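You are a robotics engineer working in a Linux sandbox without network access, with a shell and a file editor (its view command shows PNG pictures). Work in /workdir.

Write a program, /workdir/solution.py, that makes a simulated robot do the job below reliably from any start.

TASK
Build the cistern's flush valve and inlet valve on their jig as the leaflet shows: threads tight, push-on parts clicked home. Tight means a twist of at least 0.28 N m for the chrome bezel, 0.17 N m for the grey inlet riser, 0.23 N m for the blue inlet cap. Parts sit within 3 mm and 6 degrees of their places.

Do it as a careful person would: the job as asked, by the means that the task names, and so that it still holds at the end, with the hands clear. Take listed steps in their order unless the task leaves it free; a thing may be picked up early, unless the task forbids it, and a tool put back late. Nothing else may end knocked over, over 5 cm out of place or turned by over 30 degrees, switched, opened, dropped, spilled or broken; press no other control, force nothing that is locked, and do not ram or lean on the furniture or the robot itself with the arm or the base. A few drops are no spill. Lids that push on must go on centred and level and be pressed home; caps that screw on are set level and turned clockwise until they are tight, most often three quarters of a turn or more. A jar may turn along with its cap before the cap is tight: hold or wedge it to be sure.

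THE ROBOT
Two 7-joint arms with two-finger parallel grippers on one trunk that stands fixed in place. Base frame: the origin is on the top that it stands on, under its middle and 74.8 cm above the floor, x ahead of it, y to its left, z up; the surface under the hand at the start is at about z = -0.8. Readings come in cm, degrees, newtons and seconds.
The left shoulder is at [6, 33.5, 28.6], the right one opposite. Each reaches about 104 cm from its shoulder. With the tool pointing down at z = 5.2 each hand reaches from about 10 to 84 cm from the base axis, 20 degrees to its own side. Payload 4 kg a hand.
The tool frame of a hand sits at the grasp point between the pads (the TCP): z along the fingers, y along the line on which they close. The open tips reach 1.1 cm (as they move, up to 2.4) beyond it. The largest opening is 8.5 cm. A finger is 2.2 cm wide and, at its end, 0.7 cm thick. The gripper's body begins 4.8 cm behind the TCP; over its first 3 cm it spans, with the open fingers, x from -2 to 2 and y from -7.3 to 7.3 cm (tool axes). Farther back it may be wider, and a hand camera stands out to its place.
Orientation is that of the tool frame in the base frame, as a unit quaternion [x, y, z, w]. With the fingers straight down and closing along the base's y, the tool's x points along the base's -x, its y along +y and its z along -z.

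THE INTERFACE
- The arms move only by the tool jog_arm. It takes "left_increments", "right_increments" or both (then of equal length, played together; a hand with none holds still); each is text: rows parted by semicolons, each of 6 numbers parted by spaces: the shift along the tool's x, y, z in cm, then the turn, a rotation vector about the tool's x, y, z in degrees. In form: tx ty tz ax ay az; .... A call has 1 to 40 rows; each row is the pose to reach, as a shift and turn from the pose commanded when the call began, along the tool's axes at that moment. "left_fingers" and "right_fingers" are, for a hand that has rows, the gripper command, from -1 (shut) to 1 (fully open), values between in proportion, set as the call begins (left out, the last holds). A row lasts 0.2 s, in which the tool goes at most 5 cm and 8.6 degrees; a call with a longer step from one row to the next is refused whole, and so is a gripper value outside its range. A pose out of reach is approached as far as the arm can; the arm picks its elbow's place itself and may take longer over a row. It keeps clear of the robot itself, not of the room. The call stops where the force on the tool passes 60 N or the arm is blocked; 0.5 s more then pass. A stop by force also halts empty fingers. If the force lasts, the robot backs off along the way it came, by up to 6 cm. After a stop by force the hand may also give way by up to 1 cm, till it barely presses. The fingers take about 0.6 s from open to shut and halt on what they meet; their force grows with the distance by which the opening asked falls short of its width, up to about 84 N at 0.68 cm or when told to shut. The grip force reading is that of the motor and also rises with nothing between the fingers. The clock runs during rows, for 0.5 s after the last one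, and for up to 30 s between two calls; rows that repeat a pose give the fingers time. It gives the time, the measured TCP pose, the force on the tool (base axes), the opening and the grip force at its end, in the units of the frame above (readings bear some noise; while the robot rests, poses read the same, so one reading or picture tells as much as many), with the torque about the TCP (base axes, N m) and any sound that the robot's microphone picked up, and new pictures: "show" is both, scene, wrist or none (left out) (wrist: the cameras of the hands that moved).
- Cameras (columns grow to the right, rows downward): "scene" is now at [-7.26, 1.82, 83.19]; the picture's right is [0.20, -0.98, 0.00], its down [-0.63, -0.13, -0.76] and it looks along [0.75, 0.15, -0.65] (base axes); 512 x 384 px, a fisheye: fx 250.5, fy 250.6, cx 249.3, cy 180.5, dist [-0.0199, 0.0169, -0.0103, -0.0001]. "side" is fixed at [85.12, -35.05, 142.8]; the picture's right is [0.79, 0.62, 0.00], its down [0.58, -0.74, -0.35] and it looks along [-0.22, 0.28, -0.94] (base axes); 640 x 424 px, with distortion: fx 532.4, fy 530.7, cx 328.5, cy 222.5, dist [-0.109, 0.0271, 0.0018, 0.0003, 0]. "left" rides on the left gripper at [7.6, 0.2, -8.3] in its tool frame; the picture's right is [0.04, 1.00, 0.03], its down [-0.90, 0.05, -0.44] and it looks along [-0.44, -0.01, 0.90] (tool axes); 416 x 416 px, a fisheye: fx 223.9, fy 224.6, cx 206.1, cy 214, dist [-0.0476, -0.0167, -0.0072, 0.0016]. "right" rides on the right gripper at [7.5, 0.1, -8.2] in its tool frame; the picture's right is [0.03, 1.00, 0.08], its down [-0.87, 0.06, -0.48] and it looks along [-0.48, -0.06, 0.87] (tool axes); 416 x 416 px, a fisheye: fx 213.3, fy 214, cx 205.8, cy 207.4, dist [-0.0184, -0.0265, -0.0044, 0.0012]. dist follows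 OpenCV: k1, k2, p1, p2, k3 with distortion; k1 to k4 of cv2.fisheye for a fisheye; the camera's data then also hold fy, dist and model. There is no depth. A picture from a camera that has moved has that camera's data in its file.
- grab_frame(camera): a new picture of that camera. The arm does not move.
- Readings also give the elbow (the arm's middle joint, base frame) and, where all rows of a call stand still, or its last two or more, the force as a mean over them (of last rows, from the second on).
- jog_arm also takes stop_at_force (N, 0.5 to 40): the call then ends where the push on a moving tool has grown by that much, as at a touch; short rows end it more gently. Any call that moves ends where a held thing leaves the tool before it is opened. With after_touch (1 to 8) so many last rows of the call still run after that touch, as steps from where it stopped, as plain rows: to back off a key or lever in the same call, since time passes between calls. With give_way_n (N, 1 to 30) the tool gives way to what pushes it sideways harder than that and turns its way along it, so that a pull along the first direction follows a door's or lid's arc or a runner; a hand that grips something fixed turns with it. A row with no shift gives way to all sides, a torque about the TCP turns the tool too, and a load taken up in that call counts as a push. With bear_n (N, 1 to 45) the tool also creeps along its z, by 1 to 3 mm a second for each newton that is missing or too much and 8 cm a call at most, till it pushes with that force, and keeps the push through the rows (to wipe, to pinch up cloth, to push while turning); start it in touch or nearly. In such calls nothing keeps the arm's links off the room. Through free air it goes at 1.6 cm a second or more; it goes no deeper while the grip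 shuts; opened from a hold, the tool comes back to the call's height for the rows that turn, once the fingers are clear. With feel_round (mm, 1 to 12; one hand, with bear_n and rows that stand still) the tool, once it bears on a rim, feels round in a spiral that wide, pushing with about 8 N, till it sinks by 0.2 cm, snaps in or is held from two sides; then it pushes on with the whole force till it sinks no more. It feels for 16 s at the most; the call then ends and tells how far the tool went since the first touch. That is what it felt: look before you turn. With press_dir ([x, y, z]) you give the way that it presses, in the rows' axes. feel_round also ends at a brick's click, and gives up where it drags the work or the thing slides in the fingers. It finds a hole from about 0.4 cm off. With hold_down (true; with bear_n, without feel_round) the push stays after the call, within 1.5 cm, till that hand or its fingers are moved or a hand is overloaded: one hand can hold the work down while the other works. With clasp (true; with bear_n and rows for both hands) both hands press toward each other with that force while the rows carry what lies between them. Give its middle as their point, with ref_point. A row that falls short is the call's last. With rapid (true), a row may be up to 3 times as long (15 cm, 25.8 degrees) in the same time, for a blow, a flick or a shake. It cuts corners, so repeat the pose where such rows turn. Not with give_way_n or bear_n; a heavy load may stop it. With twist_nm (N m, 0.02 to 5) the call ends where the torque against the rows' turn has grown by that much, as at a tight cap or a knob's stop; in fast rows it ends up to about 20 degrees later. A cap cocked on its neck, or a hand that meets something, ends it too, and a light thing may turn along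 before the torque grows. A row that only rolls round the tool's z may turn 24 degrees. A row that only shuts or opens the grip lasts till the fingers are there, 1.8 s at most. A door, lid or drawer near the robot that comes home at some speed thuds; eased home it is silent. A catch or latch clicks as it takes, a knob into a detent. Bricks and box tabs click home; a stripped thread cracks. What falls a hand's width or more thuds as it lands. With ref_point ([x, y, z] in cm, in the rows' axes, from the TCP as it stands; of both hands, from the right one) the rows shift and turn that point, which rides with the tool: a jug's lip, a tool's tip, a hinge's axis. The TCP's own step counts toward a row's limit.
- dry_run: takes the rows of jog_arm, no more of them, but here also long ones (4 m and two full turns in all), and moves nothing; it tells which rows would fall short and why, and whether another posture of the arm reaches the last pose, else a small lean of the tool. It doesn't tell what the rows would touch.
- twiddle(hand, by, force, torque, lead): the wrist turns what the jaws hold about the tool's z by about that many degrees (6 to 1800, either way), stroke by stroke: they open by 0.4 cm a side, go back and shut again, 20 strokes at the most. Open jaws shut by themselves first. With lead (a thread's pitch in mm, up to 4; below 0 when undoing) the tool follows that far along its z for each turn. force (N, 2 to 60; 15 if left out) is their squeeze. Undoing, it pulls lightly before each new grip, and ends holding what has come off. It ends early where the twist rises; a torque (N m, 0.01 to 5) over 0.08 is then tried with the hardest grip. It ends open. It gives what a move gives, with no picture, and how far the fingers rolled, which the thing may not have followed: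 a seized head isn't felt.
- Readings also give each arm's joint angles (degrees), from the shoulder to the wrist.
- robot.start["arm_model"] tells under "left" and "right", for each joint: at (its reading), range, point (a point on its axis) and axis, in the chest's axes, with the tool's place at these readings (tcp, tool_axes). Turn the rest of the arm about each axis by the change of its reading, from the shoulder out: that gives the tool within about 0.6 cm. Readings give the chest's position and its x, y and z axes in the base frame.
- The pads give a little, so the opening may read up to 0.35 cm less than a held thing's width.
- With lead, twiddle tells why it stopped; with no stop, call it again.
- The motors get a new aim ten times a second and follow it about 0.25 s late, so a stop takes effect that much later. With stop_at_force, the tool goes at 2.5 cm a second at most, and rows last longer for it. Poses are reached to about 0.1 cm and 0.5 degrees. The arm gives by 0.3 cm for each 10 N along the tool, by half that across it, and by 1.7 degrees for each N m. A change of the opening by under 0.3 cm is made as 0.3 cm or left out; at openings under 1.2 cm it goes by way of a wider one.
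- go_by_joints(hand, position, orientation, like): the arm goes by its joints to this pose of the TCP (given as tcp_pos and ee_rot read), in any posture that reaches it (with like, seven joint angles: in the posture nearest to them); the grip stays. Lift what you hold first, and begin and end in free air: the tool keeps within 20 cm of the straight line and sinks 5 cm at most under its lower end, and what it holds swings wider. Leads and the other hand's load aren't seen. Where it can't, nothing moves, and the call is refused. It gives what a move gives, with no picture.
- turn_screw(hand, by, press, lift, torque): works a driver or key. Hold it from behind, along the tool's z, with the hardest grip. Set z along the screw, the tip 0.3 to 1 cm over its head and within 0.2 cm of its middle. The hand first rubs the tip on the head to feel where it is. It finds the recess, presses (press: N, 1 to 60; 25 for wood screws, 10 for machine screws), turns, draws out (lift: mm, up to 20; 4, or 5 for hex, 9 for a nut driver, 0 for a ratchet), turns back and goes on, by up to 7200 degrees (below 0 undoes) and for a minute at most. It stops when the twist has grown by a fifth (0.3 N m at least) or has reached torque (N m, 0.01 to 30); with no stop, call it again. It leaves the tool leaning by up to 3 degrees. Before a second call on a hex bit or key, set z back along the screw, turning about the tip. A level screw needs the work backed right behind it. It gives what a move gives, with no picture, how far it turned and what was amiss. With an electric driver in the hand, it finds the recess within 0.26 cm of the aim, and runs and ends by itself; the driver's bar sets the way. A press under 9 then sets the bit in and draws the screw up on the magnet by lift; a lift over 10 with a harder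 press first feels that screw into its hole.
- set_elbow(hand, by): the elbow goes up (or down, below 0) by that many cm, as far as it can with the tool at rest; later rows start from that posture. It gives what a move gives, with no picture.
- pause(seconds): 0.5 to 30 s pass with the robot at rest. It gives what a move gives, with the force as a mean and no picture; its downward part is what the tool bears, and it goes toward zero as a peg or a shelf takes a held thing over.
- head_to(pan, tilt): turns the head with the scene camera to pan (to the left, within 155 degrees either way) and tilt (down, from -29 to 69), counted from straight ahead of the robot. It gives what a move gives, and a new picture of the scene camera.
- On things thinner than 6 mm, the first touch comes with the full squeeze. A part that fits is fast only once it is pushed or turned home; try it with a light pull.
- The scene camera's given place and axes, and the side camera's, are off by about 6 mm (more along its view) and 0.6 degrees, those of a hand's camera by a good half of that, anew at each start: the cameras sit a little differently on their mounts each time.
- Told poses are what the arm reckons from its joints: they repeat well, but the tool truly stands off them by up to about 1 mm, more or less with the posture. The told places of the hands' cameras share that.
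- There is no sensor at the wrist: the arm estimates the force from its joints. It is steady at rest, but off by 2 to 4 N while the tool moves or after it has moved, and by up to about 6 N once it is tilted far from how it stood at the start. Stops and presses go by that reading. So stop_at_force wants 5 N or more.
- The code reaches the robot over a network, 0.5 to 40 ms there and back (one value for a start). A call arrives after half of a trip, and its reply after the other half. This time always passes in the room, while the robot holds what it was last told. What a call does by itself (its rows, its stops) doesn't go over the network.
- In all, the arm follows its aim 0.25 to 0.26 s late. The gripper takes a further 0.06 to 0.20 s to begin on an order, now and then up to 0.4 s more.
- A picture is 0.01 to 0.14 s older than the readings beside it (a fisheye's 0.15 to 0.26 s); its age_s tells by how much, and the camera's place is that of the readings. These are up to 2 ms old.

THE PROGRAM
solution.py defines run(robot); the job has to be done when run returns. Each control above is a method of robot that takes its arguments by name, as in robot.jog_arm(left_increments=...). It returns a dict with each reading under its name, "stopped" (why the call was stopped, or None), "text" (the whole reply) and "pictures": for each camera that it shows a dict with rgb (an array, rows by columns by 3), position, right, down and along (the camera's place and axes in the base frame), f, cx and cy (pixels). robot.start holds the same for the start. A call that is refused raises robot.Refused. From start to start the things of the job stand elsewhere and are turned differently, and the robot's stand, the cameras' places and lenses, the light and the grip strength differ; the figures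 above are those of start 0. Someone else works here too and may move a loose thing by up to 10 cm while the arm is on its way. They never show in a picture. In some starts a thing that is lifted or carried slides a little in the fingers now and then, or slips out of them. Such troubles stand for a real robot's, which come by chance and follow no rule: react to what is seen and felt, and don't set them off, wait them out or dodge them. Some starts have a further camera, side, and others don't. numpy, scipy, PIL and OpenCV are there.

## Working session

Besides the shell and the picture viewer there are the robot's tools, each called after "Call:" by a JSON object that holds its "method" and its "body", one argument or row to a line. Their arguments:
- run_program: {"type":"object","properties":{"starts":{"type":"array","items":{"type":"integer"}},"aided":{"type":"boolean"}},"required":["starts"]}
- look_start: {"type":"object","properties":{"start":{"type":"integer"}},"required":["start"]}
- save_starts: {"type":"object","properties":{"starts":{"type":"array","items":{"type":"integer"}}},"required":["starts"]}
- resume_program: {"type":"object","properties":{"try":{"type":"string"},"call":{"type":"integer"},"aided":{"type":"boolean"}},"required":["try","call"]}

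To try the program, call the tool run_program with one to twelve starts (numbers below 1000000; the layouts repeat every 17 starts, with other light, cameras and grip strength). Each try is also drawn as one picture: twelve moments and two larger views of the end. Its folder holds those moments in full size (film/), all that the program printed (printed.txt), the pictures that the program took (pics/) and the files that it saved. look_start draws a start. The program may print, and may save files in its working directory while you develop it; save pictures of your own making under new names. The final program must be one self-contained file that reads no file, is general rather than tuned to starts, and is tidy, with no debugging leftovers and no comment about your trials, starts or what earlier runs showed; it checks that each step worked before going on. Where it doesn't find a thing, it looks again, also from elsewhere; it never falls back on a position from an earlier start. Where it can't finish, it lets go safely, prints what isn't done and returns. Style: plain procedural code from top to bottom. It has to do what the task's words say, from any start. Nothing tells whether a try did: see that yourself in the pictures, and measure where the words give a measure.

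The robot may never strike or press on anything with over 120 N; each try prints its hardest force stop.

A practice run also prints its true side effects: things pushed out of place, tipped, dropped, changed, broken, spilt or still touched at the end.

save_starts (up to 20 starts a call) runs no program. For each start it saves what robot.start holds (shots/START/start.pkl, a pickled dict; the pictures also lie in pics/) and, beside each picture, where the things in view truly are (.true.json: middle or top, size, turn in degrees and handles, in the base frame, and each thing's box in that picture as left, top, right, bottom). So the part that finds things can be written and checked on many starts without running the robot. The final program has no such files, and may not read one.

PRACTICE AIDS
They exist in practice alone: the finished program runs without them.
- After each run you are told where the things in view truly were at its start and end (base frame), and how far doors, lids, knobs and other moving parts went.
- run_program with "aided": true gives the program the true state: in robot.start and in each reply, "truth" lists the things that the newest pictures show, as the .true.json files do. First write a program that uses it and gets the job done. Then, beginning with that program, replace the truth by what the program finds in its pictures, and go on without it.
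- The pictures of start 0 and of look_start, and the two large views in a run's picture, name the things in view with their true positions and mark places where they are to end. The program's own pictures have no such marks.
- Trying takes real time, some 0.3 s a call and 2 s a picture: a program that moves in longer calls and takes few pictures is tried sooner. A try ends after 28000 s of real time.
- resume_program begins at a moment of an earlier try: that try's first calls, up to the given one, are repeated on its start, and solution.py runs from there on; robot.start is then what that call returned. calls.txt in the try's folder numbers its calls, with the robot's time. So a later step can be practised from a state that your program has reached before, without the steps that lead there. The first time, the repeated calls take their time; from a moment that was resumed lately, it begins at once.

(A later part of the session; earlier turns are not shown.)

```bash
cd /workdir/dev && cat p8_mount.py
```

```text
# ---------------------------------------------------------------- mounting

# The parts that click home, with the openings at which the finger tips can press on their top rims.
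CLICKING = {"seat": 3.8, "tower": 2.1, "ring": 2.8}

# The parts that screw on: how far over its home each one's thread takes, the twist (N m) that it needs,
# and the grip force with which it is turned.
THREADS = {"bezel": (0.55, 0.28, 24.0), "riser": (0.55, 0.17, 48.0), "cap": (0.5, 0.23, 50.0)}
SWEEP, TURN_STEP = 150, 25

# With these parts the finger tips land on a rim so far over the home, and the part drops the rest.
TIPS_LAND = {"gasket": 0.35, "seal": 0.6, "button": 0.65}

# These parts bear on the seal, which creases under a push too light to feel; they are let go so far over their homes.
STOP_SHORT = {"tube": 0.0, "float": 0.6}


def proud(name):
    """How far over its home the part comes to rest before it is fastened."""
    return THREADS[name][0] if name in THREADS else 0.1 * (name in CLICKING)


def open_catches():
    """How many catches of the mounted parts have not been heard to click, or have sprung again."""
    return max(0, sum(name in CLICKING for name in world["mounted"]) - world["clicks"])


def stack_on(boss):
    """The boss with all that is built on it, as a body whose origin is under the boss."""
    rings = [(0,) + ring[1:] for ring in JIG["rings"] if ring[0] == boss]
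    rings += [(0, 0, low + HOMES[name][1], high + HOMES[name][1], inner, outer)
              for name in world["mounted"] if HOMES[name][0] == boss for low, high, inner, outer in RINGS[name]]
    return {"rings": rings, "boxes": []}


def sight_home(name, view, screens):
    """Where the part's home is in this view, going by the top of the stack that it goes on."""
    boss, height = HOMES[name]
    stack = stack_on(boss)
    top = max(ring[3] for ring in stack["rings"])
    stack["rings"] = [ring for ring in stack["rings"] if ring[3] > top - 4.0]
    pose = (from_body(world["jig"], [boss, 0, 0]), np.eye(3), world["scale"])
    pose = fit([view], stack, pose, (0.15, 0.15, 0.01, 0, 0, 0, 0), screens, reaches=(5, 4, 3, 2, 1.5))
    return {"foot": from_body(pose, [0, 0, height]), "axis": UP, "score": edge_score([view], stack, pose, screens)}


def insert(hand, position, axes, entry):
    """Lowers the load into its home. Where it lands on a rim instead, it is lifted and tried a little aside.

    The tries spread farther along the tool's x, where the camera is less sure.
    The squeezed diaphragm may bind halfway down its short pin; that will do, for the cap takes it the rest.
    """
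    offsets = [0.125 * ((a - 0.4) * level(0) + b * level(60)) for a in range(-5, 6) for b in range(-5, 6)]
    offsets.sort(key=lambda offset: np.hypot(offset[0] + 0.07, 1.4 * offset[1]))
    name = world["held"][hand]["name"]
    stages = ((entry - 0.5, 0.15), (1.0, 0.3), (STOP_SHORT.get(name, -0.6), 0.15))
    glide(hand, position + (entry + 0.4) * UP, axes, step=1.5)
    for count, offset in enumerate(offsets[:32]):
        glide(hand, np.r_[(position + axes @ offset)[:2], aim_of(hand)[0][2]])
        if all(creep(hand, position[2] + height, step) for height, step in stages):
            if name in STOP_SHORT:
                return
            raise Trouble("it finds no seat")
        slack = min(0.22 + 0.015 * count, 0.38) if name == "diaphragm" else 0.38
        if pose_of(hand)[0][2] < position[2] + slack:
            return
        back_off(hand, pose_of(hand)[0][2] + 0.25)
    raise Trouble("it does not go in")


def sight_tube(views, with_float):
    """The mounted tube's place. It stands loose on the soft seal, so it may lean."""
    flange, body = RINGS["tube"][1], body_of("tube")
    rider = [(0, 0, low + flange[1], high + flange[1], inner, outer) for low, high, inner, outer in RINGS["float"]]
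    body["rings"] = body["rings"][2:] + (rider if with_float else body["rings"][1:2])
    stub, screens = flange[0] * world["scale"], world["screens"]
    pivot = home_of("tube")["foot"] + stub * UP
    axes = [UP] + [unit(UP + slope * level(way)) for slope in (0.07, 0.14, 0.21) for way in range(0, 360, 30)]
    poses = [fit(views, body, pose_from({"foot": pivot - stub * axis, "axis": axis}), (0.1, 0.1, 0.05, 2, 2, 0, 0),
                 screens, pivot=pivot) for axis in axes]
    foot, frame, _ = max(poses, key=lambda pose: edge_score(views, body, pose, screens))
    return {"foot": foot, "axis": frame[:, 2]}


def at_home(name, views, above):
    """The part's place if the views show it so far above its home, by outline and colour. Or None.

    The tube, and the float on it, may still lean; that is mended later.
    The bare boss has much the gasket's outline, so the gasket has to show its colour all round.
    """
    screens, body, home = screens_for(name), body_of(name), home_of(name)
    if name in ("tube", "float"):
        home = sight_tube(views, name == "float")
        home["foot"] += (HOMES[name][1] - HOMES["tube"][1]) * world["scale"] * home["axis"]
    home["foot"] += above * UP
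    pose = fit(views, body, pose_from(home), (0.15, 0.15, 0.1, 1.5, 1.5, 0, 0), screens)
    part = {"foot": pose[0], "axis": pose[1][:, 2]}
    shown = colour_share(name, part, views, [view["free"] for view in views])
    share = colour_share(name, part, views, [likeness(view, name) for view in views]) / max(shown, 0.3)
    part["score"] = edge_score(views, body, pose, screens) * (share > 0.8 if name == "gasket" else min(1, 2.5 * share))
    centred = np.linalg.norm(pose[0] - home["foot"]) < 0.45 and angle_between(part["axis"], home["axis"]) < 6
    return part if centred and part["score"] > 0.27 else None


def settle_gasket(hand, rim):
    """Helps a gasket home that clings to a finger or lies askew. At rim, the finger tips touch the boss.

    The shut fingers are dipped into the boss, which strips the gasket off; then they nudge it to the middle.
    """
    above, axes = aim_of(hand)
    for _ in range(2):
        part = at_home("gasket", [look(hand)], 0.0)
        if part and part["score"] > 0.55:
            return
        glide(hand, rim + 1.0 * UP, width=0.3, step=1.5, hold=2)
        creep(hand, rim[2] - 0.9, 0.3)
        glide(hand, rim + 0.2 * UP)
        set_fingers(hand, 1.3)
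        for way in range(0, 720, 90):
            glide(hand, rim + 0.2 * UP + (shape("gasket")[0, 2] - 1.62) * axes @ level(way))
        glide(hand, rim + 0.2 * UP)
        glide(hand, above, step=1.5)


def put_in(hand):
    """Takes the load to its home and lets it go there."""
    load = world["held"][hand]
    name, down = load["name"], plan_mounting(hand, load)
    if down is None:
        raise Trouble("the hand cannot take it to the jig as it holds it")
    travel(hand, down["position"] + down["rise"] * UP, down["axes"])
    view = look(hand)
    sight_load(hand, view)
    check_grip(hand)
    home = sight_home(name, view, [(body_of(name), pose_from(held_part(hand)))])
    position, axes = holding(load, home, down["axes"])
    above = proud(name) + TIPS_LAND.get(name, 0.0)
    position += above * UP
    if name == "bezel":
        # Held firmly as its thread takes, the bezel would lever the tower off its catch.
        glide(hand, position + 1.1 * UP, axes, step=1.5)
        creep(hand, position[2] + 0.3)
    else:
        insert(hand, position, axes, entry_height(name) - above)
        position = pose_of(hand)[0]
        back_off(hand, position[2] + 0.15 * (name == "gasket"))
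    release(hand, down["width"], 4.5)
    if name == "gasket":
        settle_gasket(hand, position)
    set_fingers(hand, 8.5)
    if not at_home(name, [look(hand)], proud(name)):
        raise Trouble("it does not sit as it should")
    world["parts"][name] = home_of(name)
    world["mounted"].append(name)
    draw_back()


def go_over(name, width, tips, sweep=0):
    """Takes a hand over a mounted part. Returns it and its pose with the finger tips so far over the part's foot.

    From there the wrist has room to turn clockwise by the sweep.
    """
    foot, rise = home_of(name)["foot"], length(name) - tips + 3.5
    load, plans = {"name": name, "width": width}, []
    for hand in HANDS:
        solids = [solid for solid in obstacles(hand) if np.linalg.norm((solid[0] - foot)[:2]) > 1]
        strokes = [stroke(hand, foot + (tips + tip_reach(width)) * UP, tool_axes(heading), rise, load, solids)
                   for heading in range(0, 360, 15)]
        for i in range(24):
            passed = [strokes[i - k] for k in range(sweep // 15 + 1)]
            if all(passed) and passed[0]["joints"][6] * world["arms"][hand]["sense"][6] < 160 - sweep:
                effort = np.abs(passed[0]["joints"] - joints_of(hand))
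                score = min(map(score_of, passed)) - effort[:6].max() / 100 - effort[6] / 900
                plans.append(dict(passed[0], score=score))
    if not plans:
        raise Trouble("no hand gets over it")
    hand, position, axes = (max(plans, key=score_of)[key] for key in ("hand", "position", "axes"))
    set_fingers(hand, 8.5)
    travel(hand, position + rise * UP, axes)
    return hand, position + sight_home(name, look(hand), ())["foot"] - foot, axes


def settle_seal():
    """Sees by its patch of colour that the seal lies in the middle of the seat.

    With one side on the rim, its other side catches in the bore; then it is pinched crosswise and lifted in.
    """
    width = 2 * shape("seal")[0, 3]
    hand, position, axes = go_over("seal", width, TIPS_LAND["seal"] + 0.05, SWEEP)
    view, grid = look(hand), plane_grid(position, 3.5, 0.1, home_of("seal")["foot"][2] + length("seal"))
    patch = grid[plane_map([view], [likeness(view, "seal")], grid) > 0.2]
    if len(patch) < 200:
        world["mounted"].remove("seal")
        raise Trouble("it is not in the seat")
    offset = (patch.mean(axis=0) - position) * [1, 1, 0]
    if np.linalg.norm(offset) > 0.3:
        axes = max(about("z", -np.arange(SWEEP)) @ axes, key=lambda way: abs(way[:, 0] @ offset))
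        glide(hand, position + offset + 2.0 * UP, axes, width=width + 1.8)
        glide(hand, position + offset, step=1.0)
        set_fingers(hand, width - GRIPS["seal"][3])
        for stop in (offset + 0.6 * UP, 0.6 * UP, 0.1 * UP):
            glide(hand, position + stop)
        for clearance in (0.3, 1.8):
            set_fingers(hand, width + clearance)
        raise Trouble("it lay askew and is checked again")


def straighten_tube():
    """Sees that the tube stands upright. If it leans, it is lifted a little, which lets the seal spring back flat."""
    width = 2 * shape("tube")[-1, 3]
    for limit in (2.5, 3.2, 4.0):
        hand, position, axes = go_over("tube", width, 7.0 * world["scale"], SWEEP)
        axis = sight_tube([look(hand)], "float" in world["mounted"])["axis"]
        if angle_between(axis, UP) < limit:
            return
        glide(hand, position, max(about("z", -np.arange(SWEEP)) @ axes, key=lambda way: abs(way[:, 1] @ axis)))
        for clearance in (2.0, 1.0, -1.0):
            set_fingers(hand, width + clearance)
        glide(hand, position + 0.7 * UP, step=0.4, hold=5)
        creep(hand, position[2])
        for fingers in (width + 0.6, 8.5):
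            set_fingers(hand, fingers)
        draw_back()
    raise Trouble("the tube leans")


def bear_down(hand, position, axes, free, depth):
    """Aims deeper against what the tool rests on. The arm gives sideways, too; this keeps the push straight."""
    here, facing = pose_of(hand)
    aside = (0.7 * (position - here) + 0.025 * (force_on(hand) - free)) * [1, 1, 0]
    return shift(hand, aside - depth * UP, 0.7 * turn_of(axes @ facing.T))


def push_until_click(hand, position, axes, free):
    for _ in range(26):
        enough = not open_catches() or (force_on(hand) - free)[2] > 50
        if enough or bear_down(hand, position, axes, free, 0.2)["stopped"]:
            break


def press(name):
    """Presses on the part's rim with the finger tips, harder and harder, until all catches have clicked."""
    width = CLICKING[name] * world["scale"]
    hand, position, axes = go_over(name, width, length(name))
    glide(hand, position + 2.0 * UP, axes, width=width, hold=2)
    glide(hand, position + 0.6 * UP, axes)
    free = force_on(hand)
    if creep(hand, position[2] - 0.8):
        raise Trouble("the fingers do not meet it")
    push_until_click(hand, position, axes, free)
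    glide(hand, position + 0.8 * UP, axes, step=0.5)
    draw_back()


def push_tower():
    """Pushes the tower home by its wall, for a push on the parts on top of it does not close its catch."""
    width = 2 * shape("tower")[0, 3]
    hand, position, axes = go_over("tower", width, 8.0 * world["scale"])
    glide(hand, position, axes, width=width + 1.0, step=1.5)
    free = force_on(hand)
    set_fingers(hand, width - 1.0)
    push_until_click(hand, *pose_of(hand), free)
    shift(hand, 0.9 * (pose_of(hand)[0] - aim_of(hand)[0]))
    set_fingers(hand, width + 1.0)
    draw_back()


def take_off_ring():
    """Lays the ring aside to be turned over: it looks alike from both sides, but clicks only the right way up."""
    print("The ring does not click, so it is turned over.")
    radius, tips = np.array(GRIPS["ring"][:2]) * world["scale"]
    hand, position, axes = go_over("ring", 2 * radius, tips + proud("ring"))
    glide(hand, position, axes, width=2 * radius + 1.0, step=1.5)
    set_fingers(hand, 2 * radius - GRIPS["ring"][3])
    world["mounted"].remove("ring")
    world["held"][hand] = dict(in_tool(world["parts"].pop("ring"), position, axes), name="ring", width=2 * radius)
    draw_back()
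    set_down(hand, 0)
    world["parts"]["ring"] = other_way_up("ring", world["parts"]["ring"])


def turn_once(hand, free, width, on_tower):
    """Turns what the fingers grip by one sweep, or until it resists, and opens them. Returns the twist at the end.

    A pull or a slight side load springs the tower's catch, so there the hand pushes lightly and gives way sideways.
    """
    gripped, clockwise = pose_of(hand), world["arms"][hand]["sense"] * np.eye(7)[6]
    for depth in (0.2,) if on_tower else (0.3, 0.25):
        bear_down(hand, *gripped, free, depth)
    idle = twist_on(hand)
    for _ in range(SWEEP // TURN_STEP):
        position, axes = aim_of(hand)
        if on_tower:
            position = np.r_[pose_of(hand)[0][:2], position[2]]
        go_joints(hand, posture_for(hand, position, axes) + TURN_STEP * clockwise)
        lag = turn_of(pose_of(hand)[1] @ aim_of(hand)[1].T)[2]
        if lag > 1.1 or twist_on(hand) - idle > 0.45 or open_catches():
            break
    shift(hand, 0.4 * (pose_of(hand)[0] - aim_of(hand)[0]))
    twist = twist_on(hand)
    set_fingers(hand, width)
    return twist - twist_on(hand)


def screw(name):
    """Turns the part clockwise, stroke by stroke. Returns whether it has borne well over the twist that it needs.

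    The grip is so light that the pads slip before the thread can suffer. It grows while they slip too early.
    """
    (radius, tips), (_, needed, grip) = np.array(GRIPS[name][:2]) * world["scale"], THREADS[name]
    hand, position, axes = go_over(name, 2 * radius, tips + proud(name) / 2, SWEEP)
    glide(hand, position, axes, width=2 * radius + 1.0, step=1.5)
    squeeze, twists, tight = 0.55, [0.0] * 4, False
    while len(twists) < 20 and not tight and not open_catches():
        go_joints(hand, posture_for(hand, position, axes))
        free = force_on(hand)
        set_fingers(hand, 2 * radius - squeeze)
        if abs(opening(hand) - 2 * radius) > 0.45 or grip_force(hand) < 5.0:
            set_fingers(hand, 2 * radius + 1.0)
            raise Trouble("the fingers do not hold it")
        position += 0.02 * (force_on(hand) - free) * [1, 1, 0]
        gripped_with = grip_force(hand)
        twists.append(turn_once(hand, free, 2 * radius + 1.0, name == "bezel"))
        tight = twists[-1] > 2 * needed + 0.05 or sorted(twists)[-4] > 1.15 * needed + 0.02
        if min(twists[-2:]) > 0.12 or len(twists) > 14:
            grip *= 1.35
        squeeze = min(1.3, squeeze + (grip - gripped_with) / 130)
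    draw_back()
    if tight:
        print("The %s is tight: it has borne %.2f N m." % (name, max(twists)))
    return tight


def fasten(name):
    """Clicks a mounted part home or screws it tight, as it needs. A catch that has sprung is closed again."""
    if name == "seal":
        settle_seal()
    if open_catches() and name in CLICKING:
        press(name)
    if open_catches() and "tower" in world["mounted"]:
        push_tower()
    if open_catches() and name == "ring":
        take_off_ring()
    if not open_catches() and name in THREADS and not screw(name):
        raise Trouble("it is not tight yet")
    if open_catches():
        raise Trouble("a catch has not clicked home yet")
    if name in THREADS and not at_home(name, [look(world["retreat"][0])], 0.0):
        world["mounted"].remove(name)
        raise Trouble("it does not sit as it should after the turning")
```

```bash
cd /workdir/dev && cat p9_run.py && cat p0_head.py
```

```text
# ---------------------------------------------------------------- the job

def views_of(spot, turn):
    """Pictures of a spot from three sides; where room is short, from other sides or by the other arm."""
    hands = sorted(HANDS, key=lambda hand: abs(np.linalg.norm((spot - world["arms"][hand]["shoulder"])[:2]) - 48))
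    views = []
    for hand, sides in itertools.product(hands, ((-110, 0, 110), (-55, 55, 180))):
        if len(views) < 2:
            views += close_ups(hand, spot, [(turn + side, 20) for side in sides], 16)
    return views


def look_around(spot=None):
    """Pictures of a spot or of the whole bench, taken well above anything that may stand there.

    With each trouble they are taken from other sides.
    """
    fixtures, turn = world["fixtures"], 27 * len(world["shunned"]) % 70 - 27
    world["fixtures"] = fixtures + [block([45, 0, world["bench"]], np.eye(3), [60, 70, 12.5])]
    world["fixtures"] += [drum(foot, foot + 12 * UP, 6.0) for foot in (home_of(n)["foot"] for n in world["mounted"])]
    try:
        for hand in HANDS:
            high = raised(hand, joints_of(hand), world["bench"] + 18.0)
            if high is not None and pose_of(hand)[0][2] < world["bench"] + 18.0:
                glide(hand, forward(hand, high)[2][0])
            set_fingers(hand, 8.5)
        views = [] if spot is None else views_of(spot, turn)
        return views if len(views) > 1 else views + overview("left", turn) + overview("right", turn)
    finally:
        world["fixtures"] = fixtures


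def find_again(name):
    """Seeks a part round the place where it was last, and then all over the bench.

    The wide search never proposes one spot twice in a row, for something there may only look like the part.
    """
    last = world["parts"].get(name)
    spot = None if last is None else np.r_[middle_of(name, last)[:2], world["bench"]]
    best = {"score": 0.0}
    for half in (14, 4):
        if spot is not None:
            views = look_around(spot)
            seated = name == world["next"] and at_home(name, views, proud(name) / 2)
            best = max(best, search(name, views, spot, half) or best, seated or best, key=score_of)
            if best is seated:
                world["parts"][name] = home_of(name)
                return world["mounted"].append(name)
        if best["score"] > 0.5 + 0.02 * len(world["shunned"]) or half == 4:
            break
        far = search(name, look_around(), world["jig"][0], 55, but=world["proposed"])
        spot = world["proposed"] = far and middle_of(name, far)
    if best["score"] < 0.3:
        raise Trouble("the %s is not to be seen" % name)
    if either_way_up(name) and last and best["axis"] @ last["axis"] < -0.5:
        best = other_way_up(name, best)
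    world["parts"][name] = best


def let_go(hand):
    load = world["held"][hand]
    release(hand, load["width"] + (-1.7 if load["name"] == "gasket" else 0.8), 0.5)


def free_hand(hand):
    """Gets rid of the load: sets it down if it is still held, or notes that it is lost."""
    load = world["held"][hand]
    if grips_load(hand):
        world["parts"].pop(load["name"], None)
        draw_back()
        set_down(hand, 0 if abs(load["axis"][2]) > 0.25 else LYING[load["name"]])
    else:
        let_go(hand)


def recover():
    """After trouble: empties the hands, draws them back and looks for the part that was being handled."""
    for hand in list(world["held"]):
        free_hand(hand)
    draw_back()
    if world["handled"] not in world["mounted"]:
        find_again(world["handled"])


def persist(step, name):
    """Repeats a step until it reports that it is done, and recovers from what goes wrong in it."""
    world.update(handled=name, shunned=[], proposed=None)
    troubles, sound = 0, name in world["parts"]
    for _ in range(20):
        try:
            if not sound:
                recover()
            sound = True
            if step(name):
                return
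        except Trouble as trouble:
            print("At the %s: %s." % (name, trouble))
            world["shunned"].append(world["posture"])
            troubles, sound = troubles + 1, False
            if troubles > 7:
                break
    raise Trouble("no way was found to deal with the %s" % name)


def confirm(name):
    """Takes a closer look at a part that the survey has not shown clearly."""
    if world["parts"][name]["score"] < 0.4:
        find_again(name)
    return True


def clear_jig_of(name):
    """Moves a part away that lies so near the jig that the valves would later hem it in."""
    hemmed_in = gets_hemmed_in(name)
    if hemmed_in:
        put_aside(name)
    return not hemmed_in


def build_in(name):
    """Mounts and fastens a part, or first stands it where it can be taken from above."""
    if name not in world["mounted"]:
        grip = None if parts_on(name) else plan_direct(name)
        if grip is None:
            put_aside(name)
            return False
        if name in ("float", "tower"):
            straighten_tube()
        pick(grip)
        put_in(grip["hand"])
    fasten(name)
    return name in world["mounted"]


def stand_clear():
    """Lets go of what is still held, on a free spot or else on what is under it, and takes both arms away."""
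    for hand in list(world["held"]):
        try:
            free_hand(hand)
        except Trouble:
            if grips_load(hand):
                lower(hand, np.r_[pose_of(hand)[0][:2], world["bench"]])
            let_go(hand)
    draw_back()
    for hand in HANDS:
        park(hand)


def run(robot):
    world.clear()
    world.update({"robot": robot, "now": robot.start, "aims": {}, "held": {}, "parts": {}, "mounted": [],
                  "clicks": 0, "retreat": None, "posture": np.zeros(7), "shunned": [], "next": None,
                  "room": ROOM, "bench": -0.4, "scale": 0.97, "mounts": {hand: np.zeros(6) for hand in HANDS}})
    world["arms"] = {hand: measure_arm(hand) for hand in HANDS}
    to_do = list(HOMES)
    try:
        views = survey()
        for name in SEARCH_ORDER:
            part = search(name, views, world["jig"][0], 55)
            if part:
                world["parts"][name] = part
        for step, name in itertools.product((confirm, clear_jig_of), HOMES):
            persist(step, name)
        while to_do:
            world["next"] = to_do[0]
            persist(build_in, to_do[0])
            print("The %s is in place." % to_do.pop(0))
    except Exception as trouble:
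        print("Stopped: %s. Not done: %s." % (trouble, ", ".join(to_do)))
    try:
        stand_clear()
    except Trouble as trouble:
        print("The arms are not parked: %s." % trouble)
"""Builds the cistern's flush valve and inlet valve on their jig.

Lengths are in cm, angles in degrees, forces in N, all in the robot's base frame.
"""
import itertools

import cv2
import numpy as np
from scipy import ndimage
from scipy.spatial.transform import Rotation

HANDS = ("left", "right")
UP = np.array([0.0, 0.0, 1.0])

# What the program knows at the moment: robot, last readings, cameras, bench, jig, parts.
world = {}


class Trouble(Exception):
    """A step did not work."""


# ---------------------------------------------------------------- geometry

def unit(v):
    return v / (np.linalg.norm(v, axis=-1, keepdims=True) + 1e-12)


def wrap(angle):
    return (angle + 180.0) % 360.0 - 180.0


def about(axis, angle):
    """Rotation matrix, or a stack of them, about the axis 'x', 'y' or 'z'."""
    vector = np.eye(3)["xyz".index(axis)]
    return Rotation.from_rotvec(np.multiply.outer(angle, vector), degrees=True).as_matrix()


def turned(vector):
    return Rotation.from_rotvec(vector, degrees=True).as_matrix()


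def turn_of(matrix):
    return Rotation.from_matrix(matrix).as_rotvec(degrees=True)


def angle_between(a, b):
    return np.degrees(np.arctan2(np.linalg.norm(np.cross(a, b)), np.dot(a, b)))


def swing(a, b):
    """The smallest rotation that takes direction a to direction b."""
    pivot = np.cross(a, b)
    if np.linalg.norm(pivot) < 1e-9:
        pivot = np.cross(a, [0.6, 0.8, 0.0])
    return turned(unit(pivot) * angle_between(a, b))


def bearing(v):
    return np.degrees(np.arctan2(v[1], v[0]))


def level(angle):
    """The level direction with this bearing."""
    return np.array([np.cos(np.radians(angle)), np.sin(np.radians(angle)), 0.0])


def tool_axes(heading, lean=0.0):
    """Fingers down, the camera's side toward heading; a lean tips the fingers toward it."""
    return about("z", heading) @ np.diag([1.0, -1.0, -1.0]) @ about("y", lean)


def tip_reach(width):
    """How far the finger tips reach beyond the TCP at this opening."""
    return 2.45 - 5.715 * (1.0 - np.sqrt(1.0 - ((width / 2 - 0.55) / 5.715) ** 2))


def other(hand):
    return "left" if hand == "right" else "right"
```

```bash
cd /workdir/dev && cat ed.py mkres.py dbg.py r11.py t_g2.py; ls /workdir/ /workdir/*/ | head -60
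```

```text
def sub(f,a,b,n=1):
    s=open(f).read(); assert s.count(a)>=1,(f,a[:60]); assert n!=1 or s.count(a)==1,('many',f,a[:60]); open(f,'w').write(s.replace(a,b))
def fn(f,name,new):
    import re
    s=open(f).read(); m=re.search(r'^def %s\(.*?(?=^\S|\Z)'%name,s[:],re.S|re.M); i=s.index('def %s('%name) if s.startswith('def %s('%name) else s.index('\ndef %s('%name)+1
    m=re.search(r'^\S',s[i+1:].split('\n',1)[1],re.M); j=len(s) if not m else i+1+len(s[i+1:].split('\n',1)[0])+1+m.start()
    open(f,'w').write(s[:i]+(new.strip('\n')+'\n\n\n' if new else '')+s[j:])
# mkres.py RUN VIEWINDEX extra files: builds solution.py with the world as it was at that view
import sys,glob,pickle,base64,zlib
run,k=sys.argv[1],int(sys.argv[2]); F=sorted(glob.glob(f'/workdir/runs/{run}/v*.pkl')); c=pickle.load(open(F[k],'rb'))
calls=[l.split()[0] for l in open(f'/workdir/runs/{run}/calls.txt') if 'grab_frame' in l][-len(F):]
src=''.join(open(f).read() for f in sorted(glob.glob('/workdir/dev/p[0-9]*.py')))+open('/workdir/dev/dbg.py').read()
src+='import base64,zlib\ndef restore(robot):\n    world.update({"aims":{},"clicks":0,"retreat":None,"next":None,"shunned":[],"posture":np.zeros(7)}); world.update(pickle.loads(zlib.decompress(base64.b64decode(%r))),robot=robot,now=robot.start)\n'%base64.b64encode(zlib.compress(pickle.dumps(c['world'])))
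src+=''.join(open('/workdir/dev/'+f).read() for f in sys.argv[3:])
open('/workdir/solution.py','w').write(src); compile(src,'s','exec'); print(F[k],'call',calls[k])
import pickle, sys, time
N=[0]
def look(h, tag=None):
    tag = tag or sys._getframe(1).f_code.co_name.replace('_','')+'-'+str(world.get('handled',''))
    wait()
    r = world['robot'].grab_frame(camera=h)
    c = dict(r['pictures'][h]); c['hand'] = h; c['tag'] = tag; c['truth'] = r.get('truth')
    c['read'] = {k: v for k, v in world['now'].items() if k not in ('pictures', 'text', 'truth')}
    c['world'] = {k: v for k, v in world.items() if k not in ('robot', 'now', 'views')}
    pickle.dump(c, open('v%03d_%s.pkl' % (N[0], tag), 'wb')); N[0] += 1
    v=make_view(h,c); v['truth']={t['name']:t for t in (c['truth'] or [])}
    return v
snap=look
FULL={'gasket':'black base gasket','seat':'grey valve seat','seal':'red flush seal','tube':'white overflow tube','float':'blue float','tower':'white valve tower','bezel':'chrome bezel','ring':'teal ring button','button':'green centre button','riser':'grey inlet riser','cup':'black float cup','filter':'yellow inlet filter','diaphragm':'orange diaphragm','cap':'blue inlet cap'}
np.set_printoptions(precision=2,suppress=True,linewidth=170)
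def tail(r): return [l for l in r['text'].split('\n') if not l.startswith(('left','right','chest','head ','clock'))]
LOG=open('log.txt','w',buffering=1)
def log(*a): builtins.print(*a,file=LOG)
LIMIT=[3200]
_note=note
def note(r):
    world['now']=r
    fr=[]; f=sys._getframe(1)
    while f and len(fr)<5:
        fr.append(f.f_code.co_name); 
        if 'hand' in f.f_locals and len(fr)<4: world['lasthand']=f.f_locals['hand']
        f=f.f_back
    h=world.get('lasthand','left'); p,R=pose_of(h); L=world['held'].get(h)
    s=''
    if L and 'put_in' in fr+[f.f_code.co_name if f else '']: s='d%s'%np.round(p+R@L['foot']-home_of(L['name'])['foot'],2)
    log('   %s t%.0f %s'%('<'.join(n for n in fr if n not in('play','shift','run','<module>','w'))[:26],r['clock'],h[0]),p,s,'F',force_on(h),'Tz%.2f'%r[h+'_ft_torque'][2],'w',opening(h),r[h+'_gripper_force'],'e%s'%np.round((p-aim_of(h)[0])*100).astype(int),'STOP' if 'as much as was asked' in (r['stopped'] or '') else (r['stopped'] or '').split('hand): ')[-1][:110],('HEARD '+str(r['heard'])) if r.get('heard') else '')
    if r['clock']>LIMIT[0]: raise RuntimeError('dev time limit')
    if r.get('heard'): world.setdefault('sounds',[]).append(r['heard'])
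    return _note(r)
def tr(v,name,part=None):
    t=v['truth'].get(FULL[name])
    if t: log('  TRUTH',name,t['centre'],'tilt',t.get('tilt'),'yaw',t.get('yaw'),t.get('foot_top_z',t.get('top_z')),'h%.2f'%((t['centre'][2]-length(name)/2-world['bench'])/world['scale']), ('err %s'%(part['foot']+part['axis']*length(name)/2-t['centre'])) if part else '')
_sight=sight
def sight(name,views):
    e=world['parts'][name]; p=_sight(name,views); log(' sight',name,p['foot']-e['foot'],p['axis'],'score %.2f'%p['score']); tr(views[0],name,p); return p
_sight_load=sight_load
def sight_load(hand,view,**k):
    L=world['held'][hand]; f,a=L['foot'].copy(),L['axis'].copy(); s=_sight_load(hand,view,**k)
    log(' load',L['name'],L['foot'],'moved',L['foot']-f,(L['axis']-a)*57,'score %.2f'%s); tr(view,L['name'],held_part(hand)); return s
import builtins
def print(*a,**k):
    log('PRINT',*a)
    if 'is in place' not in str(a[0]) and 'is tight' not in str(a[0]): builtins.print(*a,**k)
_sight_home=sight_home
def sight_home(name,view,screens):
    h=_sight_home(name,view,screens); log(' home',name,h['foot']-home_of(name)['foot'],'score %.2f'%h['score']); return h
_at_home=at_home
def at_home(name,views,above):
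    h=_at_home(name,views,above); log(' at_home',name,*([h['foot']-home_of(name)['foot'],h['axis']*57,'score %.2f'%h['score']] if h else ['NO'])); views and tr(views[0],name,h); return h
_fasten=fasten
def fasten(name):
    _fasten(name); h=world['lasthand']
    log('DONE',name,world.get('sounds'),'t%.0f'%world['now']['clock']); world['sounds']=[]
def run(robot):
    restore(robot); world['room']=ROOM; world['next']='ring'
    try:
        persist(build_in,'ring'); print('ring done, open catches',open_catches())
    except Trouble as t: print(t)
exec(open('/workdir/dev/off.py').read())
F=raw('060_start1053')
c=pickle.load(open(F[-2],'rb')); world.update(c['world']); v=mk(c)
print('direct',plan_direct('gasket')); g=plan_transfer('gasket'); print(g['hand'],g['load'],g['tilt'],g['score'],'lean',angle_between(g['axes'][:,2],-UP)); print(free_spots('gasket'))
print([(h['hand'],round(h['score'],2)) for h in grips('gasket',[0])][:5])
c=pickle.load(open(F[-1],'rb')); world.update(c['world']); v=mk(c); h=c['hand']; L=world['held'][h]; print(L); L['foot'][:2]=0; del world['parts']['gasket']
print('tip',tip_reach(L['width']),tip_reach(L['width']-1.7)); sp=free_spots('gasket')
ax=ways_to_hold(L,0)[0]; p=resting('gasket',sp[0],UP)-ax@L['foot']; print('over bench',over_bench(placed(np.vstack([hand_balls(L['width']),hand_balls(L['width']-1.7)]),p,ax)))
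print(plan_setting_down(h,L,0,sp) is not None, 'mount',plan_mounting(h,L) is not None)
/workdir/:
__pycache__
dev
pics
runs
shots
solution.py
start0

/workdir/__pycache__/:
solution.cpython-313.pyc

/workdir/dev/:
bak44
bak55
base0.py
base1.py
cal005.pkl
cal007.pkl
cal_t.py
col.pkl
ctx.sh
dbg.py
di.py
e1.py
e10.py
e11.py
e12.py
e13.py
e2.py
e3.py
e4.py
e5.py
e6.py
e7.py
e8.py
e9.py
ed.py
hv.py
jig007.pkl
mk.sh
mkres.py
names.py
off.py
p0_head.py
p0b_shapes.py
p1_arm.py
p2_motion.py
p3_see.py
p4_room.py
p5_parts.py
p6_plan.py
p7_handle.py
p8_mount.py
p9_run.py
pr.py
r1.py
r10.py
r11.py
r2.py
```

```bash
cd /workdir/dev && cat p2_motion.py
```

```text
# ---------------------------------------------------------------- keeping clear of things

def hand_balls(width):
    """Balls (x, y, z, radius) in the tool frame that stand for fingers, gripper and cameras."""
    half, tip = width / 2, tip_reach(width)
    balls = [(8.3, 0, -10, 2.3), (5.3, 0, -11.5, 1.3), (-4.2, 0, -10, 2.6), (0, 0, -6.8, 2.0),
             (0, 0, -11.5, 3.9), (0, 0, -17, 4.7), (0, 0, -22, 4.7), (0, 0, -27, 4.9), (6.2, 0, -16, 2.5)]
    for s in (-1, 1):
        balls += [(x, s * (half + 0.37), tip - 0.37, 0.37) for x in (-0.75, -0.25, 0.25, 0.75)]
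        balls += [(x, s * (half + 0.55), tip - back, 0.6) for x in (-0.55, 0.55) for back in (1.1, 1.9, 2.7)]
        balls += [(0, s * (half + 0.8), tip - 3.6, 1.1), (0, s * (half + 1.4), tip - 5.2, 1.7),
                  (0, s * (half / 2 + 3.4), -5.5, 1.9), (0, s * 5.5, -7.5, 2.0),
                  (0, s * 2.2, -6.8, 2.0), (6.2, s * 3.0, -16, 2.5)]
    return np.array(balls, float)


def part_balls(name, foot, axis):
    """Small balls all over a part's skin."""
    points = [radius * level(angle) + z * UP for low, high, _, radius in shape(name)
              for z in np.linspace(low, high, int((high - low) / 2.5) + 2) for angle in range(0, 360, 45)]
    return np.c_[foot + np.array(points) @ swing(UP, axis).T, np.full(len(points), 0.2)]


def placed(balls, position, axes):
    """Tool-frame balls in the base frame, for one pose or a stack of poses."""
    centres = balls[:, :3] @ np.swapaxes(axes, -1, -2) + np.asarray(position)[..., None, :]
    radii = np.broadcast_to(balls[:, 3:], centres.shape[:-1] + (1,))
    return np.concatenate([centres, radii], axis=-1).reshape(-1, 4)


def limb_balls(hand, joints):
    elbow, wrist, _, _ = forward(hand, joints)
    shoulder = world["arms"][hand]["shoulder"]
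    centres = np.vstack([elbow + s * (end - elbow) for end in (shoulder, wrist) for s in np.linspace(0, 1, 6)])
    return np.c_[centres, np.full(len(centres), 5.8)]


def block(centre, axes, half):
    return np.array(centre, float), axes, np.array(half, float), False


def drum(start, end, radius):
    start, end = np.array(start, float), np.array(end, float)
    half = np.array([radius, radius, np.linalg.norm(end - start) / 2])
    return (start + end) / 2, swing(UP, unit(end - start)), half, True


def part_solids(name, foot, axis, margin=0.0):
    return [drum(foot + low * axis, foot + high * axis, radius + margin) for low, high, _, radius in shape(name)]


def parked(hand):
    """The posture in which an arm stands up over its own base, clear of the other arm and of the walls."""
    return np.array([-15.0 if hand == "left" else 15.0, 0, 0, 45, 0, 105, 0]) * world["arms"][hand]["sense"]


def obstacles(hand, ignore=(), mate_joints=None):
    """All that this hand has to keep clear of, but for the bench top. The other arm counts as parked."""
    solids = [drum([0, 0, -2], [0, 0, 17], 6.5), drum([-4, 0, 10], [-24, 0, 85], 6.0)]
    solids += world["fixtures"]
    for name, part in world["parts"].items():
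        if name not in ignore:
            solids += part_solids(name, part["foot"], part["axis"], 0.15)
    mate = other(hand)
    shoulder = world["arms"][mate]["shoulder"]
    elbow, wrist, tcp, _ = forward(mate, parked(mate) if mate_joints is None else mate_joints)
    solids += [drum(shoulder * [1, 1, 0] - UP, shoulder, 6.0), drum(shoulder, elbow[0], 6.5),
               drum(elbow[0], wrist[0], 7.0), drum(wrist[0], tcp[0], 9.0),
               block(shoulder * [1, 1, 0], np.eye(3), [5.5, 5.5, 1.0])]
    return solids


def gaps(balls, solids):
    """The distance of each ball from each solid, a row for each solid."""
    rows = []
    for centre, axes, half, is_round in solids:
        local = np.abs((balls[:, :3] - centre) @ axes)
        if is_round:
            local[:, 0], local[:, 1] = np.hypot(local[:, 0], local[:, 1]), 0.0
        over = local - half
        rows.append(np.linalg.norm(np.maximum(over, 0), axis=1) + np.minimum(over.max(axis=1), 0))
    return np.array(rows) - balls[:, 3]


def over_bench(balls):
    return (balls[:, 2] - balls[:, 3]).min() - world["bench"]


def arm_gaps(hand, joints, solids):
    """How near arm, hand and load come in these postures to each of the solids, and to the bench."""
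    _, _, tcp, axes = forward(hand, joints)
    own = hand_balls(opening(hand))
    load = world["held"].get(hand)
    if load:
        own = np.vstack([own, part_balls(load["name"], load["foot"], load["axis"])])
    balls = np.vstack([placed(own, tcp, axes), limb_balls(hand, joints)])
    return np.r_[gaps(balls, solids).min(axis=1), over_bench(balls)]


# ---------------------------------------------------------------- moving

def note(reply):
    """Keeps the readings of a reply and counts the catches heard; a part that has left the hand is trouble."""
    world["now"], heard = reply, str(reply.get("heard"))
    world["clicks"] += heard.count("snap") - heard.count("pop")
    for load in world["held"].values():
        if "left the tool" in (reply["stopped"] or ""):
            load["lost"] = True
            raise Trouble("the %s slipped out of the fingers" % load["name"])
    return reply


def pose_of(hand):
    now = world["now"]
    return np.array(now[hand + "_tcp_pos"], float), Rotation.from_quat(now[hand + "_ee_rot"]).as_matrix()


def joints_of(hand):
    return np.array(world["now"][hand + "_joint angles"], float)


def force_on(hand):
    return np.array(world["now"][hand + "_contact_force"], float)


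def twist_on(hand):
    return world["now"][hand + "_ft_torque"][2]


def opening(hand):
    return world["now"][hand + "_width"]


def grip_force(hand):
    return world["now"][hand + "_gripper_force"]


def wait(seconds=0.5):
    return note(world["robot"].pause(seconds=seconds))


def aim_of(hand):
    """The pose last commanded, from which rows count. The tool stands a little off it, anew after each move."""
    return world["aims"].get(hand) or pose_of(hand)


def play(hand, rows, width=None, **options):
    """Plays rows of shifts and turns that are given in base axes."""
    (position, axes), rows = aim_of(hand), np.asarray(rows, float)
    steps = np.c_[rows[:, :3] @ axes, rows[:, 3:] @ axes]
    options[hand + "_increments"] = "; ".join(" ".join("%.4f" % v for v in step) for step in steps)
    if width is not None:
        options[hand + "_fingers"] = float(np.clip(width / 4.25 - 1, -1, 1))
    try:
        reply = world["robot"].jog_arm(**options)
    except world["robot"].Refused as refusal:
        raise Trouble("a move was refused: %s" % refusal)
    world["aims"][hand] = None if reply["stopped"] else (position + rows[-1, :3], turned(rows[-1, 3:]) @ axes)
    return note(reply)


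def shift(hand, by, turn=(0, 0, 0), step=3.0, hold=0, **options):
    """A straight move, in rows of at most step cm, with so many still rows at its end.

    Empty fingers that come off what they pressed on are stopped as if they had lost it, and go on.
    """
    count = int(np.clip(np.ceil(max(np.linalg.norm(by) / step, np.linalg.norm(turn) / 6.0)), 1, 40 - hold))
    share = np.r_[np.arange(1, count + 1) / count, np.ones(hold)]
    here, facing = aim_of(hand)
    reply = play(hand, np.outer(share, np.r_[by, turn]), **options)
    if "left the tool" in (reply["stopped"] or ""):
        reply = glide(hand, here + by, turned(turn) @ facing, step=step, hold=hold, **options)
    return reply


def glide(hand, position, axes=None, **options):
    """A straight move to a pose."""
    here, facing = aim_of(hand)
    turn = np.zeros(3) if axes is None else turn_of(axes @ facing.T)
    return shift(hand, position - here, turn, **options)


def set_fingers(hand, width):
    return play(hand, np.zeros((2, 6)), width=width)


def trace(hand, goal):
    """Leads the tool by rows along the way that it takes on the straight line in joint space."""
    start = joints_of(hand)
    _, _, spots, frames = forward(hand, np.linspace(start, goal, int(np.abs(goal - start).sum() / 4) + 2)[1:])
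    for first in range(0, len(spots), 40):
        here, facing = aim_of(hand)
        reply = play(hand, np.c_[spots - here, turn_of(frames @ facing.T)][first:first + 40], rapid=True)
        if reply["stopped"]:
            break
    return reply


def go_joints(hand, goal):
    """Goes along the straight line in joint space, in pieces."""
    start = joints_of(hand)
    pieces = int((np.abs(goal - start) / [50, 50, 50, 50, 50, 50, 140]).max()) + 1
    for joints in np.linspace(start, goal, pieces + 1)[1:]:
        _, _, tcp, axes = forward(hand, joints)
        try:
            reply = world["robot"].go_by_joints(hand=hand, position=tcp[0].tolist(), like=joints.tolist(),
                                                orientation=Rotation.from_matrix(axes[0]).as_quat().tolist())
            world["aims"][hand] = None if reply["stopped"] else (tcp[0], axes[0])
        except world["robot"].Refused:
            reply = trace(hand, joints)
        if note(reply)["stopped"]:
            raise Trouble("the arm was stopped on its way: %s" % reply["stopped"])


def raised(hand, joints, height):
    """The posture that holds the tool as it is, but at least this high; drawn in if need be."""
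    _, _, tcp, axes = forward(hand, joints)
    if tcp[0, 2] >= height:
        return joints
    inward = unit((world["arms"][hand]["shoulder"] - tcp[0]) * [1, 1, 0])
    for draw in (0, 3, 6, 10, 15, 20):
        posture = inverse(hand, np.r_[tcp[0, :2], height] + draw * inward, axes[0], joints)
        if posture is not None:
            return posture
    return None


def ways_between(hand, start, goal):
    """Lists of postures from start to goal: higher and higher, then also by way of the open middle."""
    ways = [[start, raised(hand, start, height), raised(hand, goal, height), goal]
            for height in (-10, 12, 18, 24, 30, 36, 42, 50)]
    side = np.sign(world["arms"][hand]["shoulder"][1])
    middles = [inverse(hand, np.array([x, side * y, z]), tool_axes(0)) for x, y, z in ((42, 0, 40), (32, 8, 28))]
    return ways + [way[:2] + [np.r_[middle[:6], (start[6] + goal[6]) / 2]] + way[2:]
                   for middle in middles if middle is not None for way in ways]


def lack_of_room(hand, way, solids, wanted):
    """By how much the way comes nearer to the solids than wanted; without bound if it is not safe."""
    if any(stop is None for stop in way):
        return np.inf
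    samples = np.vstack([np.linspace(a, b, int(np.abs(b - a).max() / 2.0) + 2) for a, b in zip(way, way[1:])])
    room = arm_gaps(hand, samples, solids)
    return (wanted - room).max() if np.all(room >= np.minimum(wanted, 0.6)) else np.inf


def sidestep(hand, joints, solids, wanted):
    """The posture a little aside and above from which the way up is clearest."""
    _, _, tcp, axes = forward(hand, joints)
    steps = [inverse(hand, tcp[0] + far * (level(way) + 0.7 * UP), axes[0], joints)
             for far in (2, 5) for way in range(0, 360, 45)]
    steps = [joints] + [step for step in steps if step is not None]
    return min(steps, key=lambda step: lack_of_room(hand, [joints, step, raised(hand, step, 30)], solids, wanted))


def route(hand, goal):
    """Takes the arm to a posture by the first way that stays well clear of everything known, or else the clearest."""
    start = joints_of(hand)
    solids = obstacles(hand, mate_joints=joints_of(other(hand)))
    wanted = np.minimum(2.5, arm_gaps(hand, [start, goal], solids) - 0.25)
    least_lack, best_way = np.inf, None
    for aside in (False, True):
        ends = [sidestep(hand, end, solids, wanted) if aside else end for end in (start, goal)]
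        for way in ways_between(hand, *ends):
            lack = lack_of_room(hand, [start] + way + [goal], solids, wanted)
            if lack < least_lack:
                least_lack, best_way = lack, [start] + way + [goal]
            if lack <= 0:
                break
        if best_way:
            break
    else:
        raise Trouble("there is no clear way for the %s arm" % hand)
    for a, b in zip(best_way, best_way[1:]):
        if np.abs(b - a).max() > 0.2:
            go_joints(hand, b)


def park(hand):
    if np.abs(joints_of(hand) - parked(hand)).max() > 12:
        route(hand, parked(hand))


def posture_for(hand, position, axes):
    joints = inverse(hand, position, axes)
    if joints is None:
        raise Trouble("the %s hand does not reach %s" % (hand, np.round(position, 1)))
    return joints


def travel(hand, position, axes):
    """Takes the hand to a pose in free air, which is kept as the one to draw back to."""
    world["retreat"], world["posture"] = None, posture_for(hand, position, axes)
    park(other(hand))
    route(hand, world["posture"])
    world["retreat"] = (hand, position[2])
```

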